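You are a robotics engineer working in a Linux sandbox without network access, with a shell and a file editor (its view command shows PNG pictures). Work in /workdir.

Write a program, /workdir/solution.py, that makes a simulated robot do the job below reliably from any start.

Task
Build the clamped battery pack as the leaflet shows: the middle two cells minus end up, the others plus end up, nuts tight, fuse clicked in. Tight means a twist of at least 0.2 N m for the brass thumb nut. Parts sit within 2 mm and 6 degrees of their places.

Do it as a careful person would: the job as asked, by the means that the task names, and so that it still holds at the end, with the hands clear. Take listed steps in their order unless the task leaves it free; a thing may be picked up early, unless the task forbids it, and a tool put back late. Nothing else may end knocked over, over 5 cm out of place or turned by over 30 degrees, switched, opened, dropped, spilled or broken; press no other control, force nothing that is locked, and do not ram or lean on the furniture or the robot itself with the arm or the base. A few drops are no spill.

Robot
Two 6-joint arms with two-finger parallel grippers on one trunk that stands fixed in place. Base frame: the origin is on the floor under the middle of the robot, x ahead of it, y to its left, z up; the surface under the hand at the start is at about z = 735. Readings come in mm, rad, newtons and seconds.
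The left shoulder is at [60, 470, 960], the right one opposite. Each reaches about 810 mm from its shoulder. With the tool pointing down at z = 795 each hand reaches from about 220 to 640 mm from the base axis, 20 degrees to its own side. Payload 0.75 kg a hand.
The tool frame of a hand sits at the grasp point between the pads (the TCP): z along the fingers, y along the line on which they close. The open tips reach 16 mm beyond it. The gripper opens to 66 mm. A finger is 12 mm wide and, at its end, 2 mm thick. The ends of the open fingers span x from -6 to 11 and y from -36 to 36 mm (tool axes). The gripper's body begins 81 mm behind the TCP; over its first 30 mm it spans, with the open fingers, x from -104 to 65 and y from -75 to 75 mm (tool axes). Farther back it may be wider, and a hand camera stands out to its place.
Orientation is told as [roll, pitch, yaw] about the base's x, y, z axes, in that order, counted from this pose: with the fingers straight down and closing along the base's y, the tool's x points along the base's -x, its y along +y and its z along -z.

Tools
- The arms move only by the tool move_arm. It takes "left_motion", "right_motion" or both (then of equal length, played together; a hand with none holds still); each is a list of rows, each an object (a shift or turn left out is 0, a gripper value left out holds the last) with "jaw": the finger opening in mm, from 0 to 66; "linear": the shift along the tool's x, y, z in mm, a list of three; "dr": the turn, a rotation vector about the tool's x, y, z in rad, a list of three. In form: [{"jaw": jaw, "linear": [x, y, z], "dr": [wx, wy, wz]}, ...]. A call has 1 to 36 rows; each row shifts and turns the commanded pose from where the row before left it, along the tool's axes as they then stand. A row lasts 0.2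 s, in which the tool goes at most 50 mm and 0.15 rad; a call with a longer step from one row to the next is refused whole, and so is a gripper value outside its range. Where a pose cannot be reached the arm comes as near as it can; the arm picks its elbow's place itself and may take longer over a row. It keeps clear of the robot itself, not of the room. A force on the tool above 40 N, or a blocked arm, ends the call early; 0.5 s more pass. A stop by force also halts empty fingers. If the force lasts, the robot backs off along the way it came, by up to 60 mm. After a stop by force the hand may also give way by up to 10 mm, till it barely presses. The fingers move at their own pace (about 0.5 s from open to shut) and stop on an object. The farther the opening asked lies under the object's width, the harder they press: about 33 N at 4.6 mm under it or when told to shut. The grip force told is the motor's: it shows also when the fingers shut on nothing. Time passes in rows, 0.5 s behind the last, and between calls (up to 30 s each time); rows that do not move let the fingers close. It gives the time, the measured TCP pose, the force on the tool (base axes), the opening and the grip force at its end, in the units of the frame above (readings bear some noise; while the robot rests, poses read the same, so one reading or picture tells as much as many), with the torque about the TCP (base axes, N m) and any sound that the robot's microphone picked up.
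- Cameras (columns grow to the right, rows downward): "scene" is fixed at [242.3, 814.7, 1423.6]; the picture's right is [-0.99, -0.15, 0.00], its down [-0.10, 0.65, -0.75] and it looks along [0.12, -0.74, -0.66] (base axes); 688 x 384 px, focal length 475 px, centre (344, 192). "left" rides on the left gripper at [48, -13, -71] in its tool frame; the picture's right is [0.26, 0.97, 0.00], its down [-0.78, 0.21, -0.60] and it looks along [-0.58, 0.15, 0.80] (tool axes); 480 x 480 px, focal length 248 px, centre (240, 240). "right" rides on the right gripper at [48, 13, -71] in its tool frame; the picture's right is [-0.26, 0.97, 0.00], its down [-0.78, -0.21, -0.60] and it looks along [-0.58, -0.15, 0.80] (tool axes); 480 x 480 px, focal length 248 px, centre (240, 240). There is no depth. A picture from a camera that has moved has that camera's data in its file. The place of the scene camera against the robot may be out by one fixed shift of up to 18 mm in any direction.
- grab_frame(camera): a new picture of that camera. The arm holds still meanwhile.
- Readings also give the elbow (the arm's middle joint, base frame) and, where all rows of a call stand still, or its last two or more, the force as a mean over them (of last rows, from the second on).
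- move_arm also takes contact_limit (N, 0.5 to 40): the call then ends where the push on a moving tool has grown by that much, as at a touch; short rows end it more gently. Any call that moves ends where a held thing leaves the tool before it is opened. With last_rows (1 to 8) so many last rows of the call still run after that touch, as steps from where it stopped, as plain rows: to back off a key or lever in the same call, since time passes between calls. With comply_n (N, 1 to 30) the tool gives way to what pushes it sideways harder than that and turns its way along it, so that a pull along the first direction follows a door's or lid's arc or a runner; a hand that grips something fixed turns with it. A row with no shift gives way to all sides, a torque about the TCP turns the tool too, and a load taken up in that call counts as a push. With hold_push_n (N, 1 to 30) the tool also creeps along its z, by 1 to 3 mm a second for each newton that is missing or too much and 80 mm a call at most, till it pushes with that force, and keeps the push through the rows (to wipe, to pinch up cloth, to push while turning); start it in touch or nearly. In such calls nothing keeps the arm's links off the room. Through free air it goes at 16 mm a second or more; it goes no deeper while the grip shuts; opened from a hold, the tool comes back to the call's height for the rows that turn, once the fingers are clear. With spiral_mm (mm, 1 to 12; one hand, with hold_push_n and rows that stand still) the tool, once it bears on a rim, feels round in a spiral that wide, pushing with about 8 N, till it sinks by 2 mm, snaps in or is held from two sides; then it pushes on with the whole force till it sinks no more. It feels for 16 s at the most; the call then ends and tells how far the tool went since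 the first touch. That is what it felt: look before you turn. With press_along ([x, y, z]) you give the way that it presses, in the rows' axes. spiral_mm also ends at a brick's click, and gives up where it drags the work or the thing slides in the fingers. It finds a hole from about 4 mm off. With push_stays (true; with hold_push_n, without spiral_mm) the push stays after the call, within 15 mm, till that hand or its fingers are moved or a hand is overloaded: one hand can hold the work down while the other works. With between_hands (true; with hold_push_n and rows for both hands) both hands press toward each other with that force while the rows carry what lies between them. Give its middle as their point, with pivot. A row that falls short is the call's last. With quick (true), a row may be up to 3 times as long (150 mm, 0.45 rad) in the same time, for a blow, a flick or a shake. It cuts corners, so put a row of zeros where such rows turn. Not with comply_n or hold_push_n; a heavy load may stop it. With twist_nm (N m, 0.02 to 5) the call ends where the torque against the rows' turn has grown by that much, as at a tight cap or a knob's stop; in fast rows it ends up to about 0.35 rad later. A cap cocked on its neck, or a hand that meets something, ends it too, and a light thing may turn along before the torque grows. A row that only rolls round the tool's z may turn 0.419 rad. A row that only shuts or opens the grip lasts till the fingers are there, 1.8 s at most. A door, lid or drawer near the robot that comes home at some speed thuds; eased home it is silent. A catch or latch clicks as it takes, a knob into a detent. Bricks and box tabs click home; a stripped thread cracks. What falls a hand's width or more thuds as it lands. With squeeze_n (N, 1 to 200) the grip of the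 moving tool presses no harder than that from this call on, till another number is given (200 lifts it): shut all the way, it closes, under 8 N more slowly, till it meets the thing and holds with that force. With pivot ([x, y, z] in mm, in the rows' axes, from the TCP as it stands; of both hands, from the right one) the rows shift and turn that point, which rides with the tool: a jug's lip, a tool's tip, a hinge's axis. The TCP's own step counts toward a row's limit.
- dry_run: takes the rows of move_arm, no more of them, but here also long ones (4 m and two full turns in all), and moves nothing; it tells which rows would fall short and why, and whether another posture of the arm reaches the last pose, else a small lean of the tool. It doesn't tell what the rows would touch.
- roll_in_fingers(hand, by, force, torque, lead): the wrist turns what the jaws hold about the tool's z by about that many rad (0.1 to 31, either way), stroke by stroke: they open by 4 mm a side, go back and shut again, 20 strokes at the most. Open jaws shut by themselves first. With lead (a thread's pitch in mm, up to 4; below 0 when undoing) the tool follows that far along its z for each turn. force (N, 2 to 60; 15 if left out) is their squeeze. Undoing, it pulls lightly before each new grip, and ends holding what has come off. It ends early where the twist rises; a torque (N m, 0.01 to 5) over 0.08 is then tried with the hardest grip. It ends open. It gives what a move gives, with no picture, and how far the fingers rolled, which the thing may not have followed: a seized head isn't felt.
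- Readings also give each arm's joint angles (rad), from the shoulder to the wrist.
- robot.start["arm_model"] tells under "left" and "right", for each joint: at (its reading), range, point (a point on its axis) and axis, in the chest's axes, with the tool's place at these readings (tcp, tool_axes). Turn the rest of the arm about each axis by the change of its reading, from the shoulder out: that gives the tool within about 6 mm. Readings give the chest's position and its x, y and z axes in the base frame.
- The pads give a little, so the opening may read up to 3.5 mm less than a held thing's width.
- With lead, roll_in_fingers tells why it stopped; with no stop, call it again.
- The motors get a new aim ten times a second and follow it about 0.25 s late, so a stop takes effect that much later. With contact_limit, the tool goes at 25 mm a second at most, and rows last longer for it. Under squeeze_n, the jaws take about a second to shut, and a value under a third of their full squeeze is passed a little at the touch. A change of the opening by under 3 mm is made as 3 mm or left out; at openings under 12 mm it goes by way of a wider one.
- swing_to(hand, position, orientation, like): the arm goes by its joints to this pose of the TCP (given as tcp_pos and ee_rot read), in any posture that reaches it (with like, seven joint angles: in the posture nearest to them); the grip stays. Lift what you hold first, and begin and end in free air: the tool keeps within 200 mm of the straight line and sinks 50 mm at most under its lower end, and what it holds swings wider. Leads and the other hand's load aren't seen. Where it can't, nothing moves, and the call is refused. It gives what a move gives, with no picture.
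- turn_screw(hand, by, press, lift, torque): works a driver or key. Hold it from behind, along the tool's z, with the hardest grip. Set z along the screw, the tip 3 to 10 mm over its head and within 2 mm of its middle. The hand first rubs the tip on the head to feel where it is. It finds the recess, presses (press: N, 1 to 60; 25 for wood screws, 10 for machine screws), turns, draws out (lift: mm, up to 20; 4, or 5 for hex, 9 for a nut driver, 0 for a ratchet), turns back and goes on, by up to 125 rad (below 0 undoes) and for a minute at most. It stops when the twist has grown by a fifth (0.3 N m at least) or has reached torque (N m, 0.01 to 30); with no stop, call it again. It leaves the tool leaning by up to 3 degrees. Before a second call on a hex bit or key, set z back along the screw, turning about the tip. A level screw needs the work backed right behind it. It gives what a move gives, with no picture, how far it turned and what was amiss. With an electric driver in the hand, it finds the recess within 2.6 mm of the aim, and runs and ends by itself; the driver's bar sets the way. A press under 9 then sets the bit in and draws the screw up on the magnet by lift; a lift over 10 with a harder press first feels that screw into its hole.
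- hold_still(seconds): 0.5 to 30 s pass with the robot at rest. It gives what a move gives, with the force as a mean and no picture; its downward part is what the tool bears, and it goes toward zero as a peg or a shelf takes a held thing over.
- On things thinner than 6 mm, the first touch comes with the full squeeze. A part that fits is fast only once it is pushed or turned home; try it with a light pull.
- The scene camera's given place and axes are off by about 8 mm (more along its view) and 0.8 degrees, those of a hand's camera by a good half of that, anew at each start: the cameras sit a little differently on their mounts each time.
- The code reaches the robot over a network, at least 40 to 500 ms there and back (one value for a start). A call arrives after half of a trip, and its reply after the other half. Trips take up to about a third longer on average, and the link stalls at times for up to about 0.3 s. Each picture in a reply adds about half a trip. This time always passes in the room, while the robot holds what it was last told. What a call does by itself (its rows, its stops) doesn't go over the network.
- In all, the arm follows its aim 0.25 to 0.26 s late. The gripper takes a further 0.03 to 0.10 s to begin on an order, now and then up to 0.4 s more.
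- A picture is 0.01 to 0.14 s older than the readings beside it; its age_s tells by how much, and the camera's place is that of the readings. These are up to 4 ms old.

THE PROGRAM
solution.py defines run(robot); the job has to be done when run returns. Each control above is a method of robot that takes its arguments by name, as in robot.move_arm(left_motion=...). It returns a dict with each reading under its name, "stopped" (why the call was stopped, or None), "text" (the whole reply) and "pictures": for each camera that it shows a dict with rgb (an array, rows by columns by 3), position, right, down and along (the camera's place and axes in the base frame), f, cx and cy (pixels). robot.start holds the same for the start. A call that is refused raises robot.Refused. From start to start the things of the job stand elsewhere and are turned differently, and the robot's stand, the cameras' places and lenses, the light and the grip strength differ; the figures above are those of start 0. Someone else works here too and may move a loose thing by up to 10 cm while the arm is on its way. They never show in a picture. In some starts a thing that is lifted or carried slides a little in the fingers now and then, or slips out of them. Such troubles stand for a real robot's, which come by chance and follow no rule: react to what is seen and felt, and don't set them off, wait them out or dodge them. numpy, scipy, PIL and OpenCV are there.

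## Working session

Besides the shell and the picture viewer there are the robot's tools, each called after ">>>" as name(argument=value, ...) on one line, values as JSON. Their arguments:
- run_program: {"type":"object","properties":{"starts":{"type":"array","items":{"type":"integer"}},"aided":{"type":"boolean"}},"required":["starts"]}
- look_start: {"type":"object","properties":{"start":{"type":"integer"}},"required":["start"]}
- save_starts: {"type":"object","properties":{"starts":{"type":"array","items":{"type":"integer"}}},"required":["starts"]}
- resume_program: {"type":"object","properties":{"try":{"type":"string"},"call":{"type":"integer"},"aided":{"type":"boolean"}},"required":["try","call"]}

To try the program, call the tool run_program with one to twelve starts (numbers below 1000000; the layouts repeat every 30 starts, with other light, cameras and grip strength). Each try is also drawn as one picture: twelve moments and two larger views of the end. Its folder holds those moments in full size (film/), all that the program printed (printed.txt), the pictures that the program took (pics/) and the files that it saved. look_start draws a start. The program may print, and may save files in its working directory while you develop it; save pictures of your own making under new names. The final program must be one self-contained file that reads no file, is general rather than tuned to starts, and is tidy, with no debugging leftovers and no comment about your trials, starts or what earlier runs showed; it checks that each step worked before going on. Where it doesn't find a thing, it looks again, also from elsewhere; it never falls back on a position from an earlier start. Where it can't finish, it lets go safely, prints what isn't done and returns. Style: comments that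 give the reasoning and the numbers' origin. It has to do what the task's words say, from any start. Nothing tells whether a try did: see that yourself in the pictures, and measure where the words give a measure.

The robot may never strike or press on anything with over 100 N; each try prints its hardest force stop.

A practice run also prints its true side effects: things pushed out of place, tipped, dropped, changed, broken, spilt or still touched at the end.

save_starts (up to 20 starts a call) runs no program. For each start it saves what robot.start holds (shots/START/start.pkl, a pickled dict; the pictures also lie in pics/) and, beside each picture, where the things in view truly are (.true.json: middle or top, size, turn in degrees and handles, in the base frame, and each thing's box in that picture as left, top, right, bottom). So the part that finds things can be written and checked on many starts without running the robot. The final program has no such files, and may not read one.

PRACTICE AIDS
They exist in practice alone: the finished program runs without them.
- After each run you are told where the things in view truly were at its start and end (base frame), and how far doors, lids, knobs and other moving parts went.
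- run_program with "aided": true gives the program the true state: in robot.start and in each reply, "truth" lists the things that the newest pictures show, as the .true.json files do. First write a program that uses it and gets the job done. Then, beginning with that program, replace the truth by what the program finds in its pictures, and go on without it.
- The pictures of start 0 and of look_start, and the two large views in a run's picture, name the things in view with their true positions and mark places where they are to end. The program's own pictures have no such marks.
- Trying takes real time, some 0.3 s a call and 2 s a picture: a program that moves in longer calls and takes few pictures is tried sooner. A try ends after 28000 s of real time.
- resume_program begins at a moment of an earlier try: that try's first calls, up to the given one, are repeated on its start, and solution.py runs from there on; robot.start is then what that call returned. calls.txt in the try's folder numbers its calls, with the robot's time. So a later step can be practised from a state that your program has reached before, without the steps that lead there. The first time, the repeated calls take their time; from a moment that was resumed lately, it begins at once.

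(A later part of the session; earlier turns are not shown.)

```bash
cd /workdir && cat src/f_plan.py
```

```text
# ---------------------------------------------------------------------------
# Planning: which hand takes a thing, how, and by what way.
# Costs have no unit.  For scale, leaning the hand by 20 degrees costs 1.
# ---------------------------------------------------------------------------
LEANS = np.array([0, 10, 18, 26, 34, 41, 47]) * DEG
STEEP_LEANS = np.r_[LEANS, np.array([54, 70, 90]) * DEG]       # for what may be found lying on its side
PICK_PLAY, PLACE_PLAY = 10.0, 5.0      # how much wider than a thing the fingers are opened
HOVER = 45.0                           # from this far back a thing is looked at before it is taken
RELAY_COST = 7.0                       # of setting a thing down to take it anew
# The rest of the hand in its own frame, as measured in pictures of it: rail, camera, stalk, housing and wrist.
HAND_BOXES = np.array([[(-31.3, -77, -116), (11.7, 77, -84.7)], [(40, -25, -108), (62, -3, -86)],
                       [(10, -20, -105), (50, 8, -97)], [(-110, -21, -149), (-68, 21, -103)],
                       [(-70, -35, -260), (35, 35, -116)]])
BLADE, KNUCKLE = (np.unique(ConvexHull(corners).equations.round(6), axis=0) for corners in finger_hulls(0)[::2])
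HAND_CORNERS = np.vstack([grid(*box.T) for box in HAND_BOXES[[0, 1, 3, 4]]])
TRUNK = 190, 885       # the robot keeps its hands off its trunk's front (x) and top (z); 15 and 30 mm are added


class Grips:
    """The ways to hold a shape.  `hands[i, k]` is the hand's pose in its frame; k runs over its symmetries."""

    def __init__(self, shape, *pinches):
        rows = [row for pinch in pinches for row in pinch]
        turns = {1: 1, 2: 2, 0: 16}[shape.ends]
        symmetries = self.turns = pose(axes=about(2, np.arange(turns) * 2 * math.pi / turns))
        if shape is SLEEVE:
            symmetries = np.vstack([symmetries, symmetries @ pose(Z * 46, rot(X * math.pi))])
        hands, self.widths, self.costs, self.leans = map(np.array, zip(*rows))
        self.hands = symmetries @ hands[:, None]
        # A nut has to be held square to be screwed on, and a frame held by its holes cannot be built in.
        self.builds = (self.leans == 0) if shape is NUT else self.costs < 2
        if shape in PLATES:      # leaning fingers get only a corner onto 4 mm of copper
            self.costs += 2 * (self.leans / (20 * DEG)) ** 2
            self.builds &= np.abs(self.leans) < 20 * DEG
        if shape is FUSE:        # the camera looks 27 degrees off the fingers; from straight above, no tilt shows
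            self.costs += 4 * np.exp(-((self.leans - 27 * DEG) / (18 * DEG)) ** 2)


def pinch(point, width, yaws=(0,), floor=0.0, cost=0.0, past=4.0, leans=LEANS, frame=pose()):
    """Grips that close across y (turned by a yaw) at a point, leaning either way about the line of closing.

    The tips reach `past` the point, but their corners, 4.9 mm to each side, stay above `floor`.
    """
    for yaw, lean in grid(np.array(yaws) * DEG, np.r_[leans, -leans[1:]]):
        hand = pose(point, rot(Z * yaw) @ rot(Y * lean) @ POINT_DOWN) @ pose(Z * past)
        hand[2, 3] = max(hand[2, 3], floor + 4.9 * abs(math.sin(lean)))
        yield frame @ hand, width, cost, lean


def across(width, floor, yaws=(0,), shifts=(0, -9, 9, -26, 26)):
    """Pinches of a flat part's sides; off its middle, it is more apt to tip in the fingers."""
    return [pinch((x, 0, floor), width, yaws, floor, abs(x) / 20) for x in shifts]


GRIPS = {shape: Grips(shape, *pinches) for shape, pinches in {
    BASE: [pinch((x, 0, 86), 5.8, range(0, 360, 30)) for x in (-ROD_X, ROD_X)],
    # A thing may slide by 9 mm in the fingers, so they reach deep: on the rack, past a plate's underside.
    NARROW: [pinch((0, 0, 0), 46, floor=floor, cost=cost) for floor, cost in ((-3, 0), (0.6, 1.5))],
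    WIDE: [pinch((x, 0, 0), 46, floor=floor, cost=cost + abs(x) / 20) for floor, cost in ((-3, 0), (0.6, 1.5)) for x in (0, -8, 8)],
    LOWER: across(56, 1.8) + [pinch((12, 12, 10), 6, (90, 270), cost=2)],
    UPPER: across(56, 1.0, (0, 180)) + [pinch((-12, 12, 5), 7.7, (90, 270), 1.0, cost=2)],
    TERMINAL: across(56, 1.2, (0, 180)) + [pinch((0, 0, 13), 14, (0, 180), 9.5, 0.3),
                                           pinch((0, 0, 13), 34, (90, 270), 9.5, 0.6)],
    PACK: across(56, 74, (0, 180), [0]),       # by the upper frame, which the nuts keep on
    CELL: [pinch((0, 0, z), 18, cost=cost, leans=STEEP_LEANS, frame=frame)
           for z, cost in ((52, 0), (57, 1.9)) for frame in (pose(), END_OVER_END)],
    SLEEVE: [pinch((0, 0, 36), 16, leans=STEEP_LEANS)],
    # The wrist rolls about the TCP, so that and not the middle of the fingertips goes over the nut's axis.
    NUT: [pinch((-TCP_TO_HAND[0, 3], 0, 7), NUT_WIDTH, floor=3, leans=STEEP_LEANS[:-2])],
    # A fuse that lies flat is taken by its ends, leaning one way, and stood up by leaning the other way.
    # If it lies too far off for that, it is first fetched: leaning over its blades, or by its top and the blades' tips.
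    FUSE: [pinch((x, 0, 23), 8.7, cost=abs(x) / 7, leans=STEEP_LEANS) for x in (0, -7, 7)]
    + [pinch((0, 0, z), 28.6, [90], cost=cost, past=past, leans=np.r_[STEEP_LEANS, np.array([108, 124, 135]) * DEG])
       for z, past, cost in ((22, 4, 0.5), (19, 0, 1.5))]
    + [pinch((0, 0, 4), 30, (0, 180), 1.0, 5, frame=pose((0, -4.35, 15), rot(-X * 90 * DEG)))],
}.items()}


def opening(width, play=PICK_PLAY):
    return min(WIDEST, width + play)


def room(arm, hand, jaw, points, blades=True):
    """How far the points are from the hand, at least.  Its bulky parts are taken 3 mm larger."""
    points = carry(inv(hand), points) * (1, arm.sign, 1)      # the right hand mirrors the left
    points = points[(points[:, 2] < 30) & (np.abs(points[:, :2] + (25, 0)) < 115).all(1)]
    gaps = [np.maximum(low - points, points - high).max(1) - 3 for low, high in HAND_BOXES]
    points[:, 1] = np.abs(points[:, 1]) - jaw / 2
    gaps += [(points @ piece[:, :3].T + piece[:, 3]).max(1) for piece in (KNUCKLE, BLADE)[:1 + blades]]
    return np.min(gaps, initial=30.0)


def strain(arm, hands, bent=0.75, askew=0.0):
    """Cost of the arm's posture for hand poses; infinite where it cannot be had, or not held over the bench.

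    With the elbow bent less than `bent`, or the shoulder near the end of its range, the arm lands less surely.
    """
    _, lift, elbow, forearm, _, roll = np.moveaxis(arm.joints_for(hands), -1, 0)
    lean = np.arccos(np.clip(-hands[..., 2, 2], -1, 1))
    cost = (lean / (20 * DEG)) ** 2 / 2 + (np.maximum(bent - elbow, 0) / 0.3) ** 2 + forearm ** 2 / 2 + roll ** 2 / 20
    cost += (np.maximum(lift - 1.1, 0) / 0.06) ** 2
    x, z = (hands[..., k, :].astype('f4') @ np.c_[HAND_CORNERS * (1, arm.sign, 1), np.ones(len(HAND_CORNERS))].T.astype('f4')
            for k in (0, 2))
    clear = (z > np.where(x < TRUNK[0], TRUNK[1], TABLE + 8)).all(-1) & (hands[..., 2, 3] - 4.9 * np.sin(lean) > TABLE + 0.3)
    level = np.abs(hands[..., 2, 1]) < 0.1 + askew       # both fingertips at one height, unless the thing lies askew
    return np.where(arm.reaches(hands, 0.015) & clear & level & (lean < 68 * DEG), cost, np.inf)


def ease(arm, shape, at, rise=None):
    """Cost of the posture for every grip of a thing at a pose (or at many).

    With a `rise` the pose is its seat, and the arm has to reach so far above that, too.
    """
    if at.ndim == 3:       # one by one would be slow, all at once would fill the memory
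        return np.vstack([ease(arm, shape, some[None], rise)[0] for some in np.array_split(at, len(at) // 20 + 1)])
    hands = at[..., None, None, :, :] @ GRIPS[shape].hands
    if rise is None:
        return strain(arm, hands, askew=np.sort(np.abs(at[..., 2, :3]))[..., 1].max())
    return np.where(arm.reaches(pose(Z * rise) @ hands) & GRIPS[shape].builds[:, None], strain(arm, hands, 1.0), np.inf)


class Move:
    """A plan: the arm, its hand's pose in the thing's frame, and the thing's first and last pose in the fingers."""

    def __init__(self, cost, arm=None, grip=None, width=None, start=None, end=None):
        self.cost, self.arm, self.grip, self.width, self.start, self.end = cost, arm, grip, width, start, end


class Station:
    """A pose at which a thing is taken or let go, and what each way to hold it there costs."""

    def __init__(self, world, thing, at, rise=None):
        self.shape, self.pose, self.play = thing.shape, at, PICK_PLAY if rise is None else PLACE_PLAY
        self.postures = {arm: ease(arm, thing.shape, at, rise) for arm in world.arms}
        self.around = [points[norm(points[:, :2] - at[:2, 3], axis=1) < 260] for points in (world.solids(thing), world.relief)]
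        self.best_turn = functools.cache(self.best_turn)

    def best_turn(self, arm, row):
        """Cost and hand pose of the best among the turns of one grip, by posture and room."""
        grips, postures = GRIPS[self.shape], self.postures[arm][row]
        jaw, best = opening(grips.widths[row], self.play), (np.inf, None)
        for turn in np.argsort(postures):
            if postures[turn] >= best[0]:
                break
            grip = grips.hands[row, turn]
            hand = self.pose @ grip
            gap, doubt = (room(arm, hand, jaw, points[points[:, 2] > hand[2, 3] + 1]) for points in self.around)
            gap = min(gap, room(arm, grip, jaw, self.shape.skin, blades=False) + 4)
            # A light part may be brushed by a fingertip.  The relief is a guess, so it forbids nothing.
            cost = postures[turn] + 6 * math.exp(-gap / 3) + 4 * math.exp(-doubt / 12) if gap > -2 else np.inf
            best = min(best, (cost, grip), key=lambda pair: pair[0])
        return best


def plan_move(start, end):
    """The best way to take a thing from one station to another in one go.  Its cost is infinite if there is none."""
    grips, best = GRIPS[start.shape], Move(np.inf)
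    for arm in start.postures:
        bounds = start.postures[arm].min(1) + end.postures[arm].min(1) + grips.costs
        for row in np.argsort(bounds):
            if bounds[row] >= best.cost:
                break
            (first, grip), (second, last_grip) = start.best_turn(arm, row), end.best_turn(arm, row)
            if first + second + grips.costs[row] < best.cost:
                best = Move(first + second + grips.costs[row], arm, grip, grips.widths[row], start.pose,
                            end.pose @ last_grip @ inv(grip))
    return best


def rests_on_bench(shape):
    return [rest for stance in STANCES for rest in stance.rests
            if stance.shape is shape and carry(rest, shape.skin)[:, 2].min() < 1]


def relay_spots(world, thing):
    """Free spots for a thing, what it costs to have it stand near tall things there, and each arm's postures."""
    spots = np.vstack([world.spots(thing, rest, 16) for rest in rests_on_bench(thing.shape)])
    most = 300000 // GRIPS[thing.shape].hands[..., 0, 0].size       # for the sake of time
    spots = spots[np.linspace(0, len(spots) - 1, min(len(spots), most, 700)).astype(int)]
    tall = np.vstack([world.solids(thing), world.relief])
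    tall = tall[tall[:, 2] > TABLE + 40][::5, :2]
    crowding = np.array([6 * np.exp(-norm(tall - spot[:2, 3], axis=1).min() / 40) for spot in spots])
    return spots, crowding, {arm: ease(arm, thing.shape, spots).min(-1) for arm in world.arms}


def plan_relay(world, thing, start, end, spots, crowding, postures):
    """The best way to a free spot from which the thing can be built in."""
    grips, best = GRIPS[thing.shape], Move(np.inf)
    costs = RELAY_COST + crowding + norm(spots[:, :2, 3] - start.pose[:2, 3], axis=1) / 400
    for station in (start, end):
        rows = {arm: [station.best_turn(arm, row)[0] for row in range(len(grips.costs))] for arm in world.arms}
        costs += np.min([(postures[arm] + rows[arm] + grips.costs).min(-1) for arm in world.arms], 0)
    for tried, k in enumerate(np.argsort(costs)[:160:4]):
        if costs[k] + tried / 3 >= best.cost:
            break
        spot = Station(world, thing, spots[k])
        move = plan_move(start, spot)
        move.cost += plan_move(spot, end).cost + RELAY_COST
        best = min(best, move, key=lambda move: move.cost)
    return best


def drawn_in(arm, hand, least=0.0):
    """The hand pose moved toward its shoulder by so much, and further till it can be reached."""
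    inward = np.append(unit((shoulder(arm.sign) - hand[:3, 3])[:2]), 0)
    hands = pose(np.arange(least, 250, 5)[:, None] * inward) @ hand
    return hands[arm.reaches(hands).argmax()]


def sweep(joints):
    """Rows of joint angles through these waypoints, easing in and out of each."""
    rows = []
    for a, b in zip(joints, joints[1:]):
        # At the fastest, 0.13 rad a row, and 0.075 rad (about 40 mm) for the three joints that carry the hand.
        count = int(np.max(np.abs(b - a) / np.repeat([0.075, 0.13], 3)) * math.pi / 2) + 2
        if np.abs(b - a).max() > 1e-3:
            rows += list(a + (b - a) * (1 - np.cos(np.linspace(0, math.pi, count + 1)[1:, None])) / 2)
    return np.array(rows or joints[-1:])


def route(world, arm, goal):
    """Rows of joint angles to a hand pose: up, across with room to spare, and down."""
    points = np.vstack([world.solids(arm.held)[::2], world.relief])
    load = carry(arm.held.grip, np.vstack(arm.held.shape.hulls)) if arm.held else np.zeros((1, 3))
    low, high = load.min(0), load.max(0)
    best = np.inf, None
    for rise, pull in grid(np.arange(0, 200, 20), [0, 50, 110]):
        cost = rise / 40 + pull / 50
        if cost >= best[0]:
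            continue
        level = min(arm.hand[2, 3], goal[2, 3]) + rise
        first, last = (pose(Z * max(0, level - end[2, 3])) @ end for end in (arm.hand, goal))
        ways = arm.joints_for(np.array([drawn_in(arm, first), drawn_in(arm, first, pull),
                                        drawn_in(arm, last, pull), drawn_in(arm, last)]))
        for hand in arm.hand_at(sweep(ways)[::2]):
            near = points[norm(points[:, :2] - hand[:2, 3], axis=1) < 240]
            seen = carry(inv(hand), near)
            gap = min(room(arm, hand, max(arm.jaw, 20), near), carry(hand, load)[:, 2].min() - TABLE - BLOCK_TOP,
                      np.maximum(low - seen, seen - high).max(1).min(initial=30))
            cost += max(0, 24 - gap) ** 2 / 40      # in motion the hand strays by 10 mm and more
        if cost < best[0]:
            best = cost, ways
    first, last = arm.hand_at(best[1][[0, -1]])
    return np.vstack([arm.straight(arm.hand, first, 20), sweep(best[1]), arm.straight(last, goal, 20)])


def plan_task(world, pack, task):
    """A thing for a task, a move for it, and whether that ends in the pack or on the way there.  No thing if there is none."""
    seat, rise = pack @ pose(Z * task.drop) @ task.seat, task.gate + 30
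    loose = [thing for thing in world.all(task.shape) if thing.seat is None]
    on_pack = [thing for thing in loose if np.abs(carry(inv(pack), thing.middle)[:2] / (62, 29)).max() < 1]
    things = on_pack or [thing for thing in loose if task.takes(thing)] or loose
    things.sort(key=lambda thing: norm(thing.middle - seat[:3, 3]))
    end = Station(world, things[0], seat, rise)
    spots, best = functools.cache(lambda thing: relay_spots(world, thing)), (None, Move(np.inf), False)
    # Where no hand gets square to a thing, the fingers come askew and turn it as they close.
    for skew, cost in ((0, 0), (10, 5), (-10, 5), (20, 12), (-20, 12)):
        starts = functools.cache(lambda thing: Station(
            world, thing, pose(thing.middle, rot(Z * skew * DEG)) @ pose(-thing.middle) @ thing.pose))
        for final in (True, False):
            for rank, thing in enumerate(things):
                if best[1].cost > cost + (1 if final else RELAY_COST + 3 + 6 * rank):
                    move = plan_move(starts(thing), end) if final else plan_relay(world, thing, starts(thing), end, *spots(thing))
                    move.cost += cost
                    best = min(best, (thing, move, final), key=lambda option: option[1].cost)
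    return best


def awkwardness(sites, x):
    """How ill poses of the pack suit the tightening of its nut at x.  Up to 1 will do.

    The hand on that nut's side has to stand upright over it, which the links allow up to 582 mm from its shoulder.
    The other leans onto the other nut, up to 680 mm off.  They clear each other if the pack is within 32 degrees of crosswise.
    """
    middle, half = sites[..., :2, 3], x * sites[..., :2, 0]
    near, far = (np.where(sign * half[..., 1:] > 0, shoulder(1)[:2], shoulder(-1)[:2]) for sign in (1, -1))
    return np.max([(norm(middle + half - near, axis=-1) - 482) / 100, (norm(middle - half - far, axis=-1) - 580) / 100,
                   np.abs(sites[..., 0, 0]) / math.sin(32 * DEG)], 0)


def plan_shift(world, pack, x, last):
    """The move that brings the stacked pack to where its nut at x can be tightened, and the other too unless that is the last."""
    best, start = Move(np.inf), Station(world, pack, pack.pose)
    for margin, cost in ((18, 0), (12, 2), (7, 6)):
        spots = world.spots(pack, pose(), margin)
        this, other = (4 * ill ** 2 + 12 * (ill > 1) for ill in (awkwardness(spots, x), awkwardness(spots, -x)))
        costs = cost + 2 * this + (not last) * np.minimum(other, 16)
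        costs += np.exp((310 - spots[:, 0, 3]) / 20)       # well in from the bench's front edge, and by a short way
        costs += norm((spots - pack.pose)[:, :2, [0, 3]] * (60, 1), axis=(1, 2)) / 80
        for k in np.argsort(costs)[:30]:
            if costs[k] < best.cost:
                move = plan_move(start, Station(world, pack, spots[k]))
                move.cost += costs[k]
                best = min(best, move, key=lambda move: move.cost)
    return best


def rehearse(world, site, tasks):
    """What the tasks would cost with the base at this pose, as the growing pack gets in the way."""
    world, total = copy.copy(world), 0
    world.things = [copy.copy(thing) for thing in world.things]
    world.all(BASE)[0].pose = site
    for task in tasks:
        thing, move, _ = plan_task(world, site, task)
        total += min(move.cost, 100)
        if thing:
            thing.pose, thing.seat = site @ task.seat, task.seat
    return total


def plan_site(world, base, tasks):
    """The move that brings the base to where the job is easiest, or None if it does best where it is."""
    spots, extras, loose = base.pose[None], [0], list(world.things)
    for margin, cost in ((18, 0), (12, 3), (7, 8)):
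        free = world.spots(base, pose(), margin)
        stretch = sum(norm(free[:, :2, 3] - shoulder(arm.sign)[:2], axis=1) ** 4 for arm in world.arms)
        free = free[np.argsort(stretch)[:270:3]]
        spots, extras = np.vstack([spots, free]), np.r_[extras, np.full(len(free), RELAY_COST + cost)]
    extras = extras + sum(5 * (awkwardness(spots, x) > 1) for x in (-ROD_X, ROD_X))       # the pack would have to be shifted later
    costs = extras.copy()       # by reach alone, which ranks the spots that are worth rehearsing
    for task in tasks:
        thing = next((thing for thing in loose if task.takes(thing)), None)
        if thing:
            loose.remove(thing)
            direct = relayed = np.inf
            for arm in world.arms:
                onward = ease(arm, task.shape, spots @ task.seat, task.rise).min(-1) + GRIPS[task.shape].costs
                direct = np.minimum(direct, (onward + ease(arm, task.shape, thing.pose).min(-1)).min(-1))
                relayed = np.minimum(relayed, onward.min(-1) + RELAY_COST + 2)
            costs += np.minimum(direct, relayed)
    best, tried, start = Move(np.inf), [], Station(world, base, base.pose)
    for k in np.argsort(costs):
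        if costs[k] + 20 + 6 * len(tried) >= best.cost or len(tried) == 8:       # clearances add 20 at the least
            break
        if all(norm((spots[k] - other)[:2, [0, 3]] * (60, 1)) > 35 for other in tried):       # not much like one before
            move = plan_move(start, Station(world, base, spots[k])) if k else Move(0)
            if move.cost < np.inf:
                tried.append(spots[k])
                move.cost += extras[k] + rehearse(world, spots[k], tasks)
                best = min(best, move, key=lambda move: move.cost)
    return best if best.arm else None
```

```bash
cd /workdir && sed -n 283,385p src/g_steps.py; cat p_dev.py
```

```text
            blockers = [(thing.shape, thing.pose) for thing in self.built[1:] + [view.arm.held] if thing]
            fit = view.refine(RODS, self.pack, spread((0.5, 0.5, 0.2), (0.001, 0.001, 0.008)), blockers)
            if good(fit, 0.5, 0.02):
                self.move_pack(fit.pose)
        return True

    def vantage(self, view, hand):
        """A pose near this one from which the pack shows well past the fingers and what they hold."""
        arm, deck = view.arm, self.deck
        mount = inv(arm.hand) @ view.camera

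        def worth(at):
            camera = inv(at @ mount)
            others = [(thing.shape, camera @ thing.pose) for thing in self.built if thing is not deck]
            others.append((arm.held.shape, inv(mount) @ arm.held.grip))
            weights = view.outline(deck.shape, camera @ deck.pose, others)[3]
            return 15 * min(weights.sum(), 220) ** 0.5 - 0.5 * norm((at - hand)[:3, 3]) if arm.reaches(at, 0.02) else -np.inf

        across = range(-120, 121, 30)
        return max(pose(grid(across, across, [0])) @ hand, key=worth)

    def aim(self, arm, task, span=None):
        """See in one picture how the thing is held and where the pack stands.  Tells which of the two it showed."""
        view = self.look(arm)
        return self.check_held(view), self.sight_pack(view, task.on_rods, span)

    def miss(self, thing, at=None):
        """How far a thing's middle is from its seat, in the pack's axes."""
        return carry(inv(self.pack) @ (thing.pose if at is None else at), thing.shape.middle) - carry(thing.seat, thing.shape.middle)

    def build_in(self, task, thing, move):
        """Bring the held thing to its seat and let go of it there."""
        arm = move.arm
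        thing.seat = pose(-Z * task.drop) @ inv(self.pack) @ move.end

        def over(height, aside=(0, 0)):
            """The hand's pose that holds the thing so high over its seat.  A plate levels itself as it drops."""
            grip = pose(thing.grip[:3, 3], inv(move.grip)[:3, :3]) if task.shape in PLATES else thing.grip
            return self.pack @ pose((*aside, height)) @ thing.seat @ inv(grip)

        view = self.look(arm)
        seen = self.check_held(view)
        for last in (False, True):
            self.travel(arm, self.vantage(view, drawn_in(arm, over(task.rise))))
            seen_again, pack_seen = self.aim(arm, task, 8)
            if pack_seen:
                break
            if last:
                raise Trouble('the pack does not show past the hand')
            self.find_pack()
        if not (seen or seen_again) or not arm.reaches(np.array([over(0), over(task.gate + 8)]), -0.01).all():
            raise Trouble(f'the {task.shape.name} sits askew in the fingers')
        arm.line(drawn_in(arm, over(task.rise)), 15)
        arm.line(over(task.gate + 30))
        self.aim(arm, task)
        if task.shape in PLATES:       # touching the ridge with a plate would drag the light base along
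            tips = carry(inv(thing.grip), [4.9 * X, -4.9 * X])[:, 2].min()
            self.line_up(arm, task, over, max(4.2, 3.8 - tips))
        else:
            (self.plug if task.shape is FUSE else self.insert)(arm, task, over)
        self.let_go(arm)
        arm.line(pose(Z * 45) @ arm.hand, 6)
        views = [self.look(arm)]
        self.raise_hands()
        if task.shape in PLATES:       # only pictures from several sides tell the 2 mm between pocket and ridge
            views += self.views_of(self.pack[:3, 3] + Z * task.seat[2, 3], 2, views[0].camera)
            for other, plate in list(self.done.items()):
                if other.shape in PLATES and other.seat[2, 3] == task.seat[2, 3]:       # the fingers may have jolted its neighbour
                    self.inspect(views, other, plate)
        self.inspect(views, task, thing)

    def raise_hands(self):
        """Raise a hand that is at the pack till it and its load are clear of the rods and the fuse."""
        for arm in self.arms:
            lowest = carry(arm.hand @ arm.held.grip, arm.held.shape.skin)[:, 2].min() if arm.held else arm.hand[2, 3]
            if self.built and arm.bend > 0 and lowest < TABLE + ROD_TOP + 25 and norm((arm.hand - self.pack)[:2, 3]) < 110:
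                arm.line(drawn_in(arm, pose(Z * (TABLE + ROD_TOP + 30 - lowest)) @ arm.hand), 6)

    def offset(self, views, task, thing, span):
        """A thing's pose against its seat, from all the pictures that show it within `span` mm of that.  Else None."""
        sightings = []
        for view in views:
            self.sight_pack(view, task.on_rods, 4)
            seat = self.pack @ thing.seat
            sink, lean = (1.0, 0.02) if task.shape in PLATES else (2.5, 0.03)
            fit = view.sight(thing.shape, seat, span, sink, lean, self.world.blockers(thing, seat))
            if good(fit, 0.6, 0.2):
                sightings.append((fit, inv(view.camera) @ seat))
        if not sightings:
            return None
        misfit = lambda six: np.concatenate([six / (span, span, 2.5, 0.03, 0.03, 0.1)]
                                            + [fit.misfit(seat @ step(six)) for fit, seat in sightings])
        off, slope = jacobian(misfit, np.zeros(6))
        return step(-np.linalg.lstsq(slope, off, rcond=None)[0])

    def inspect(self, views, task, thing, span=3):
        """See whether a thing is in its seat.  If so, its task is done and it is part of the pack from now on."""
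        off = self.offset(views, task, thing, span)
        self.built = [other for other in self.built if other is not thing]
        self.done.pop(task, None)
        seat = self.pack @ thing.seat
        if off is None:
            seated = False
import pickle,copyreg,traceback,os,time,json,sys
_SH={s.name:s for s in list(COUNTS)+[RODS,WELL,STAND,PACK]}
class _P(pickle.Pickler):
    def persistent_id(s,o):
        if isinstance(o,Shape) and o.name in _SH: return o.name
        if isinstance(o,Rec): return 'robot'
        if isinstance(o,Task): return 'task%d'%TASKS.index(o)
def _load(f,robot):
    class U(pickle.Unpickler):
        def persistent_load(s,p): return robot if p=='robot' else TASKS[int(p[4:])] if p.startswith('task') else _SH[p]
        def find_class(s,m,n): return globals()[n] if n in('Job','Arm','World','Thing','Fit','Move') else super().find_class(m,n)
    return U(f).load()
class _P2(_P):
    def reducer_override(s,o):
        if type(o).__name__ in('Job','Arm','World','Thing','Fit','Move'): return (copyreg._reconstructor,(dict,dict,{'__cls':type(o).__name__}),None,None,iter(o.__dict__.items()))
        return NotImplemented
def _thaw(o,seen):
    if id(o) in seen: return seen[id(o)]
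    if isinstance(o,dict) and '__cls' in o:
        x=seen[id(o)]=object.__new__(globals()[o['__cls']]); x.__dict__.update({k:_thaw(v,seen) for k,v in o.items() if k!='__cls'}); return x
    if isinstance(o,dict): return {k:_thaw(v,seen) for k,v in o.items()}
    if isinstance(o,list):
        x=seen[id(o)]=[]; x+=[_thaw(v,seen) for v in o]; return x
    return o
def thaw(path,robot):
    k,n,j=_load(open(path,'rb'),robot); return k,n,_thaw(j,{})
class Rec:
    Refused=Exception
    def __init__(s,robot): s.r=robot; s.start=robot.start; s.n=0; s.f=open('rec.pkl','wb'); s.Refused=robot.Refused; s.dump('start',{},robot.start); s.t=0
    def dump(s,name,kw,rep):
        rep=dict(rep); rep['pictures']={c:{k:v for k,v in p.items() if k!='rgb'} for c,p in (rep.get('pictures') or {}).items()}; pickle.dump((s.n,name,kw,rep),s.f); s.f.flush()
    def __getattr__(s,name):
        def call(**kw):
            s.n+=1; rep=getattr(s.r,name)(**kw); s.dump(name,kw,rep); s.t=rep.get('t',s.t)
            if rep.get('heard'): LOG('NOTE heard',name,rep['heard'])
            if rep.get('stopped') or 'out of reach' in rep['text'] or 'would meet' in rep['text']: LOG('!!',name,rep.get('stopped'),'' if rep.get('stopped') else rep['text'][:160].replace('\n',' '))
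            return rep
        return call
R=None; LOGF=None; CFG={}
def LOG(*a,loud=False):
    t=' '.join(np.array2string(np.asarray(x,float),precision=1,suppress_small=True,separator=',').replace(' ','') if isinstance(x,(np.ndarray,tuple)) else ('%.2f'%x if isinstance(x,float) else str(x)) for x in a)
    LOGF.write(f'{R.n:4d} {R.t:6.0f} {t}\n'); LOGF.flush()
    if loud: print(R.n,t)
def six(T): v=unstep(T); return np.r_[v[:3],v[3:]/DEG]
def wrapm(cls,name,before=None,after=None):
    f=getattr(cls,name)
    def g(s,*a,**k):
        c=before(s,*a,**k) if before else None
        r=f(s,*a,**k)
        if after: after(s,c,r,*a,**k)
        return r
    setattr(cls,name,g)
FITS=[('none',None)]*3; TQ=[]
def _fit(v,c,r,shape,guess,prior,blockers=(),*a,**k): v.__dict__.setdefault('drawn',[]).append((shape,r,blockers)); FITS[:]=FITS[-3:]+[(shape.name,r)]
def fs(k=-1): n,f=FITS[k]; return f'{n[:4]}:'+('%.2f/%.2f'%(f.share,f.shown) if f else 'None')
def instrument():
    wrapm(View,'fit',after=_fit)
    wrapm(Arm,'land',lambda s,*a,**k:R.n,lambda s,c,r,hand,*a,**k:LOG('  land',r,R.n-c,(s.hand-hand)[:3,3],'F',s.force))
    wrapm(Arm,'line',None,lambda s,c,r,hand,pace=10,**k:pace<5 and LOG('  line z%.1f'%(hand[2,3]-TABLE),(s.hand-hand)[:3,3],'F',s.force))
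    wrapm(Arm,'grip',None,lambda s,c,r,j,**k:LOG('  grip',float(j),s.jaw))
    wrapm(Job,'recover',lambda s,t:LOG(' RECOVER',str(t)[:90],loud=True))
    wrapm(Job,'find_pack',lambda s:s.pack,lambda s,c,r:LOG(' FINDPACK',six(inv(c)@s.pack)))
    wrapm(World,'forget',lambda s,t:LOG(' FORGET',t.shape.name,t.middle))
    wrapm(Job,'check_held',lambda s,v,*a:v.arm.held.grip,lambda s,c,r,v,*a:LOG('  held',r,fs(),six(v.arm.held.grip@inv(c))))
    wrapm(Job,'sight_pack',lambda s,*a,**k:s.pack,lambda s,c,r,*a,**k:LOG('  pack',r,fs(-2),fs(),six(inv(c)@s.pack)))
    wrapm(Job,'offset',None,lambda s,c,r,v,task,thing,span:LOG('  offset',thing.shape.name,fs(),None if r is None else s.miss(thing,s.pack@thing.seat@r),None if r is None else six(r)[3:]))
    wrapm(Job,'inspect',None,lambda s,c,r,v,task,*a:task in s.done or LOG(' NOT SEATED',task.words,loud=True))
    wrapm(Job,'pick',lambda s,t,m:(LOG(' pick',t.shape.name,t.middle,m.arm.side,'cost',float(m.cost),'w',float(m.width),'lean %.0f'%(angle_between((t.pose@m.grip)[:3,2],-Z)/DEG),'to',m.end[:3,3]),t.pose)[1],lambda s,c,r,t,m:LOG('  picked',r,fs(),(t.pose-c)[:3,3]))
    wrapm(Job,'aim',None,lambda s,c,r,arm,*a:LOG('  miss',s.miss(arm.held),six(inv(s.pack@arm.held.seat)@arm.held.pose)[3:]))
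    wrapm(Job,'sink',None,lambda s,c,r,*a:LOG('  sink',r))
    wrapm(Job,'search',lambda s,sh,*a:LOG(' SEARCH',sh.name,loud=True))
    wrapm(Job,'set_down',lambda s,t,m:LOG(' set_down',m.end[:3,3],'%.0f'%(yaw_of(m.end)/DEG)))
    wrapm(Arm,'twist',lambda s,*a:(TQ.clear(),s.hand)[1],lambda s,c,r,*a:LOG('  twist %.2f'%r,' '.join('%d'%(100*t[0]) for t in TQ[1:-1]),'F',TQ[-2][1].round(),(TQ[-2][2]-c)[:3,3]))
    wrapm(Arm,'play',None,lambda s,*a,**k:TQ.append((s.torque[2],s.force,s.hand)))
    wrapm(Arm,'push',None,lambda s,c,r,rest,f,*a:s.held and s.held.shape is FUSE and LOG('  push',float(f[2]),JOB.miss(s.held,s.hand@s.held.grip),'F',s.force,s.heard[-20:]))
    wrapm(Job,'hold_down',None,lambda s,c,r,a,n,o:LOG(' hold',a.side,(a.hand[:3,3]-carry(n.pose,Z*18.5)),'F',a.force,'q',a.joints*10))
    wrapm(Job,'let_up',lambda s,a:LOG(' letup',a.hand[:3,3],'F',a.force))
    wrapm(Job,'stroke',None,lambda s,c,r,a,n,*b:LOG(' turn',n.seat[:3,3],s.pack[:2,3],'%.0f'%(yaw_of(s.pack)/DEG)))
    wrapm(Job,'vantage',None,lambda s,c,r,v,h:LOG('  vantage',rot(-Z*yaw_of(h))@(r-h)[:3,3]))
def save(job,k):
    with open(f'ck{k}.pkl','wb') as f: _P2(f).dump((k,R.n,job))
def dostep(job,k):
    if k==17: job.clamp(); LOG('TIGHT',job.tight,loud=not job.tight)
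    else: job.survey() if k==-2 else job.place_base() if k==-1 else job.withdraw() if k==19 else job.do(TASKS[:min(k,17)+1])
def run(robot):
    global R,LOGF,JOB
    R=Rec(robot); LOGF=open('log.txt','w'); instrument(); cfg=CFG; t0=time.process_time(); w0=time.time()
    try:
        k0=-2
        if robot.start['t']>1:
            k0,R.n,job=thaw(cfg['resume'].replace('NN',os.getcwd().split('start')[-1].split('_')[0]),R)
            for a in job.arms: a.read(robot.start); a.bend=1
            for t in job.world.things+job.world.stays: t.__dict__.setdefault('askew',False); t.__dict__.setdefault('twists',[0,0])
        else: job=Job(R)
        JOB=job
        for k in range(k0,cfg.get('upto',20)):
            if k>-2: save(job,k)
            LOG('STEP',k,TASKS[k].words if 0<=k<17 else '','wall %d cpu %d'%(time.time()-w0,time.process_time()-t0))
            dostep(job,k)
        save(job,k+1)
    except Exception as e:
        LOG('FAIL',k,repr(e),loud=True); LOGF.write(traceback.format_exc()); LOGF.flush()
    print('wall',round(time.time()-w0),'calls',R.n,'cpu',round(time.process_time()-t0),__import__('resource').getrusage(0).ru_maxrss//1000)
```

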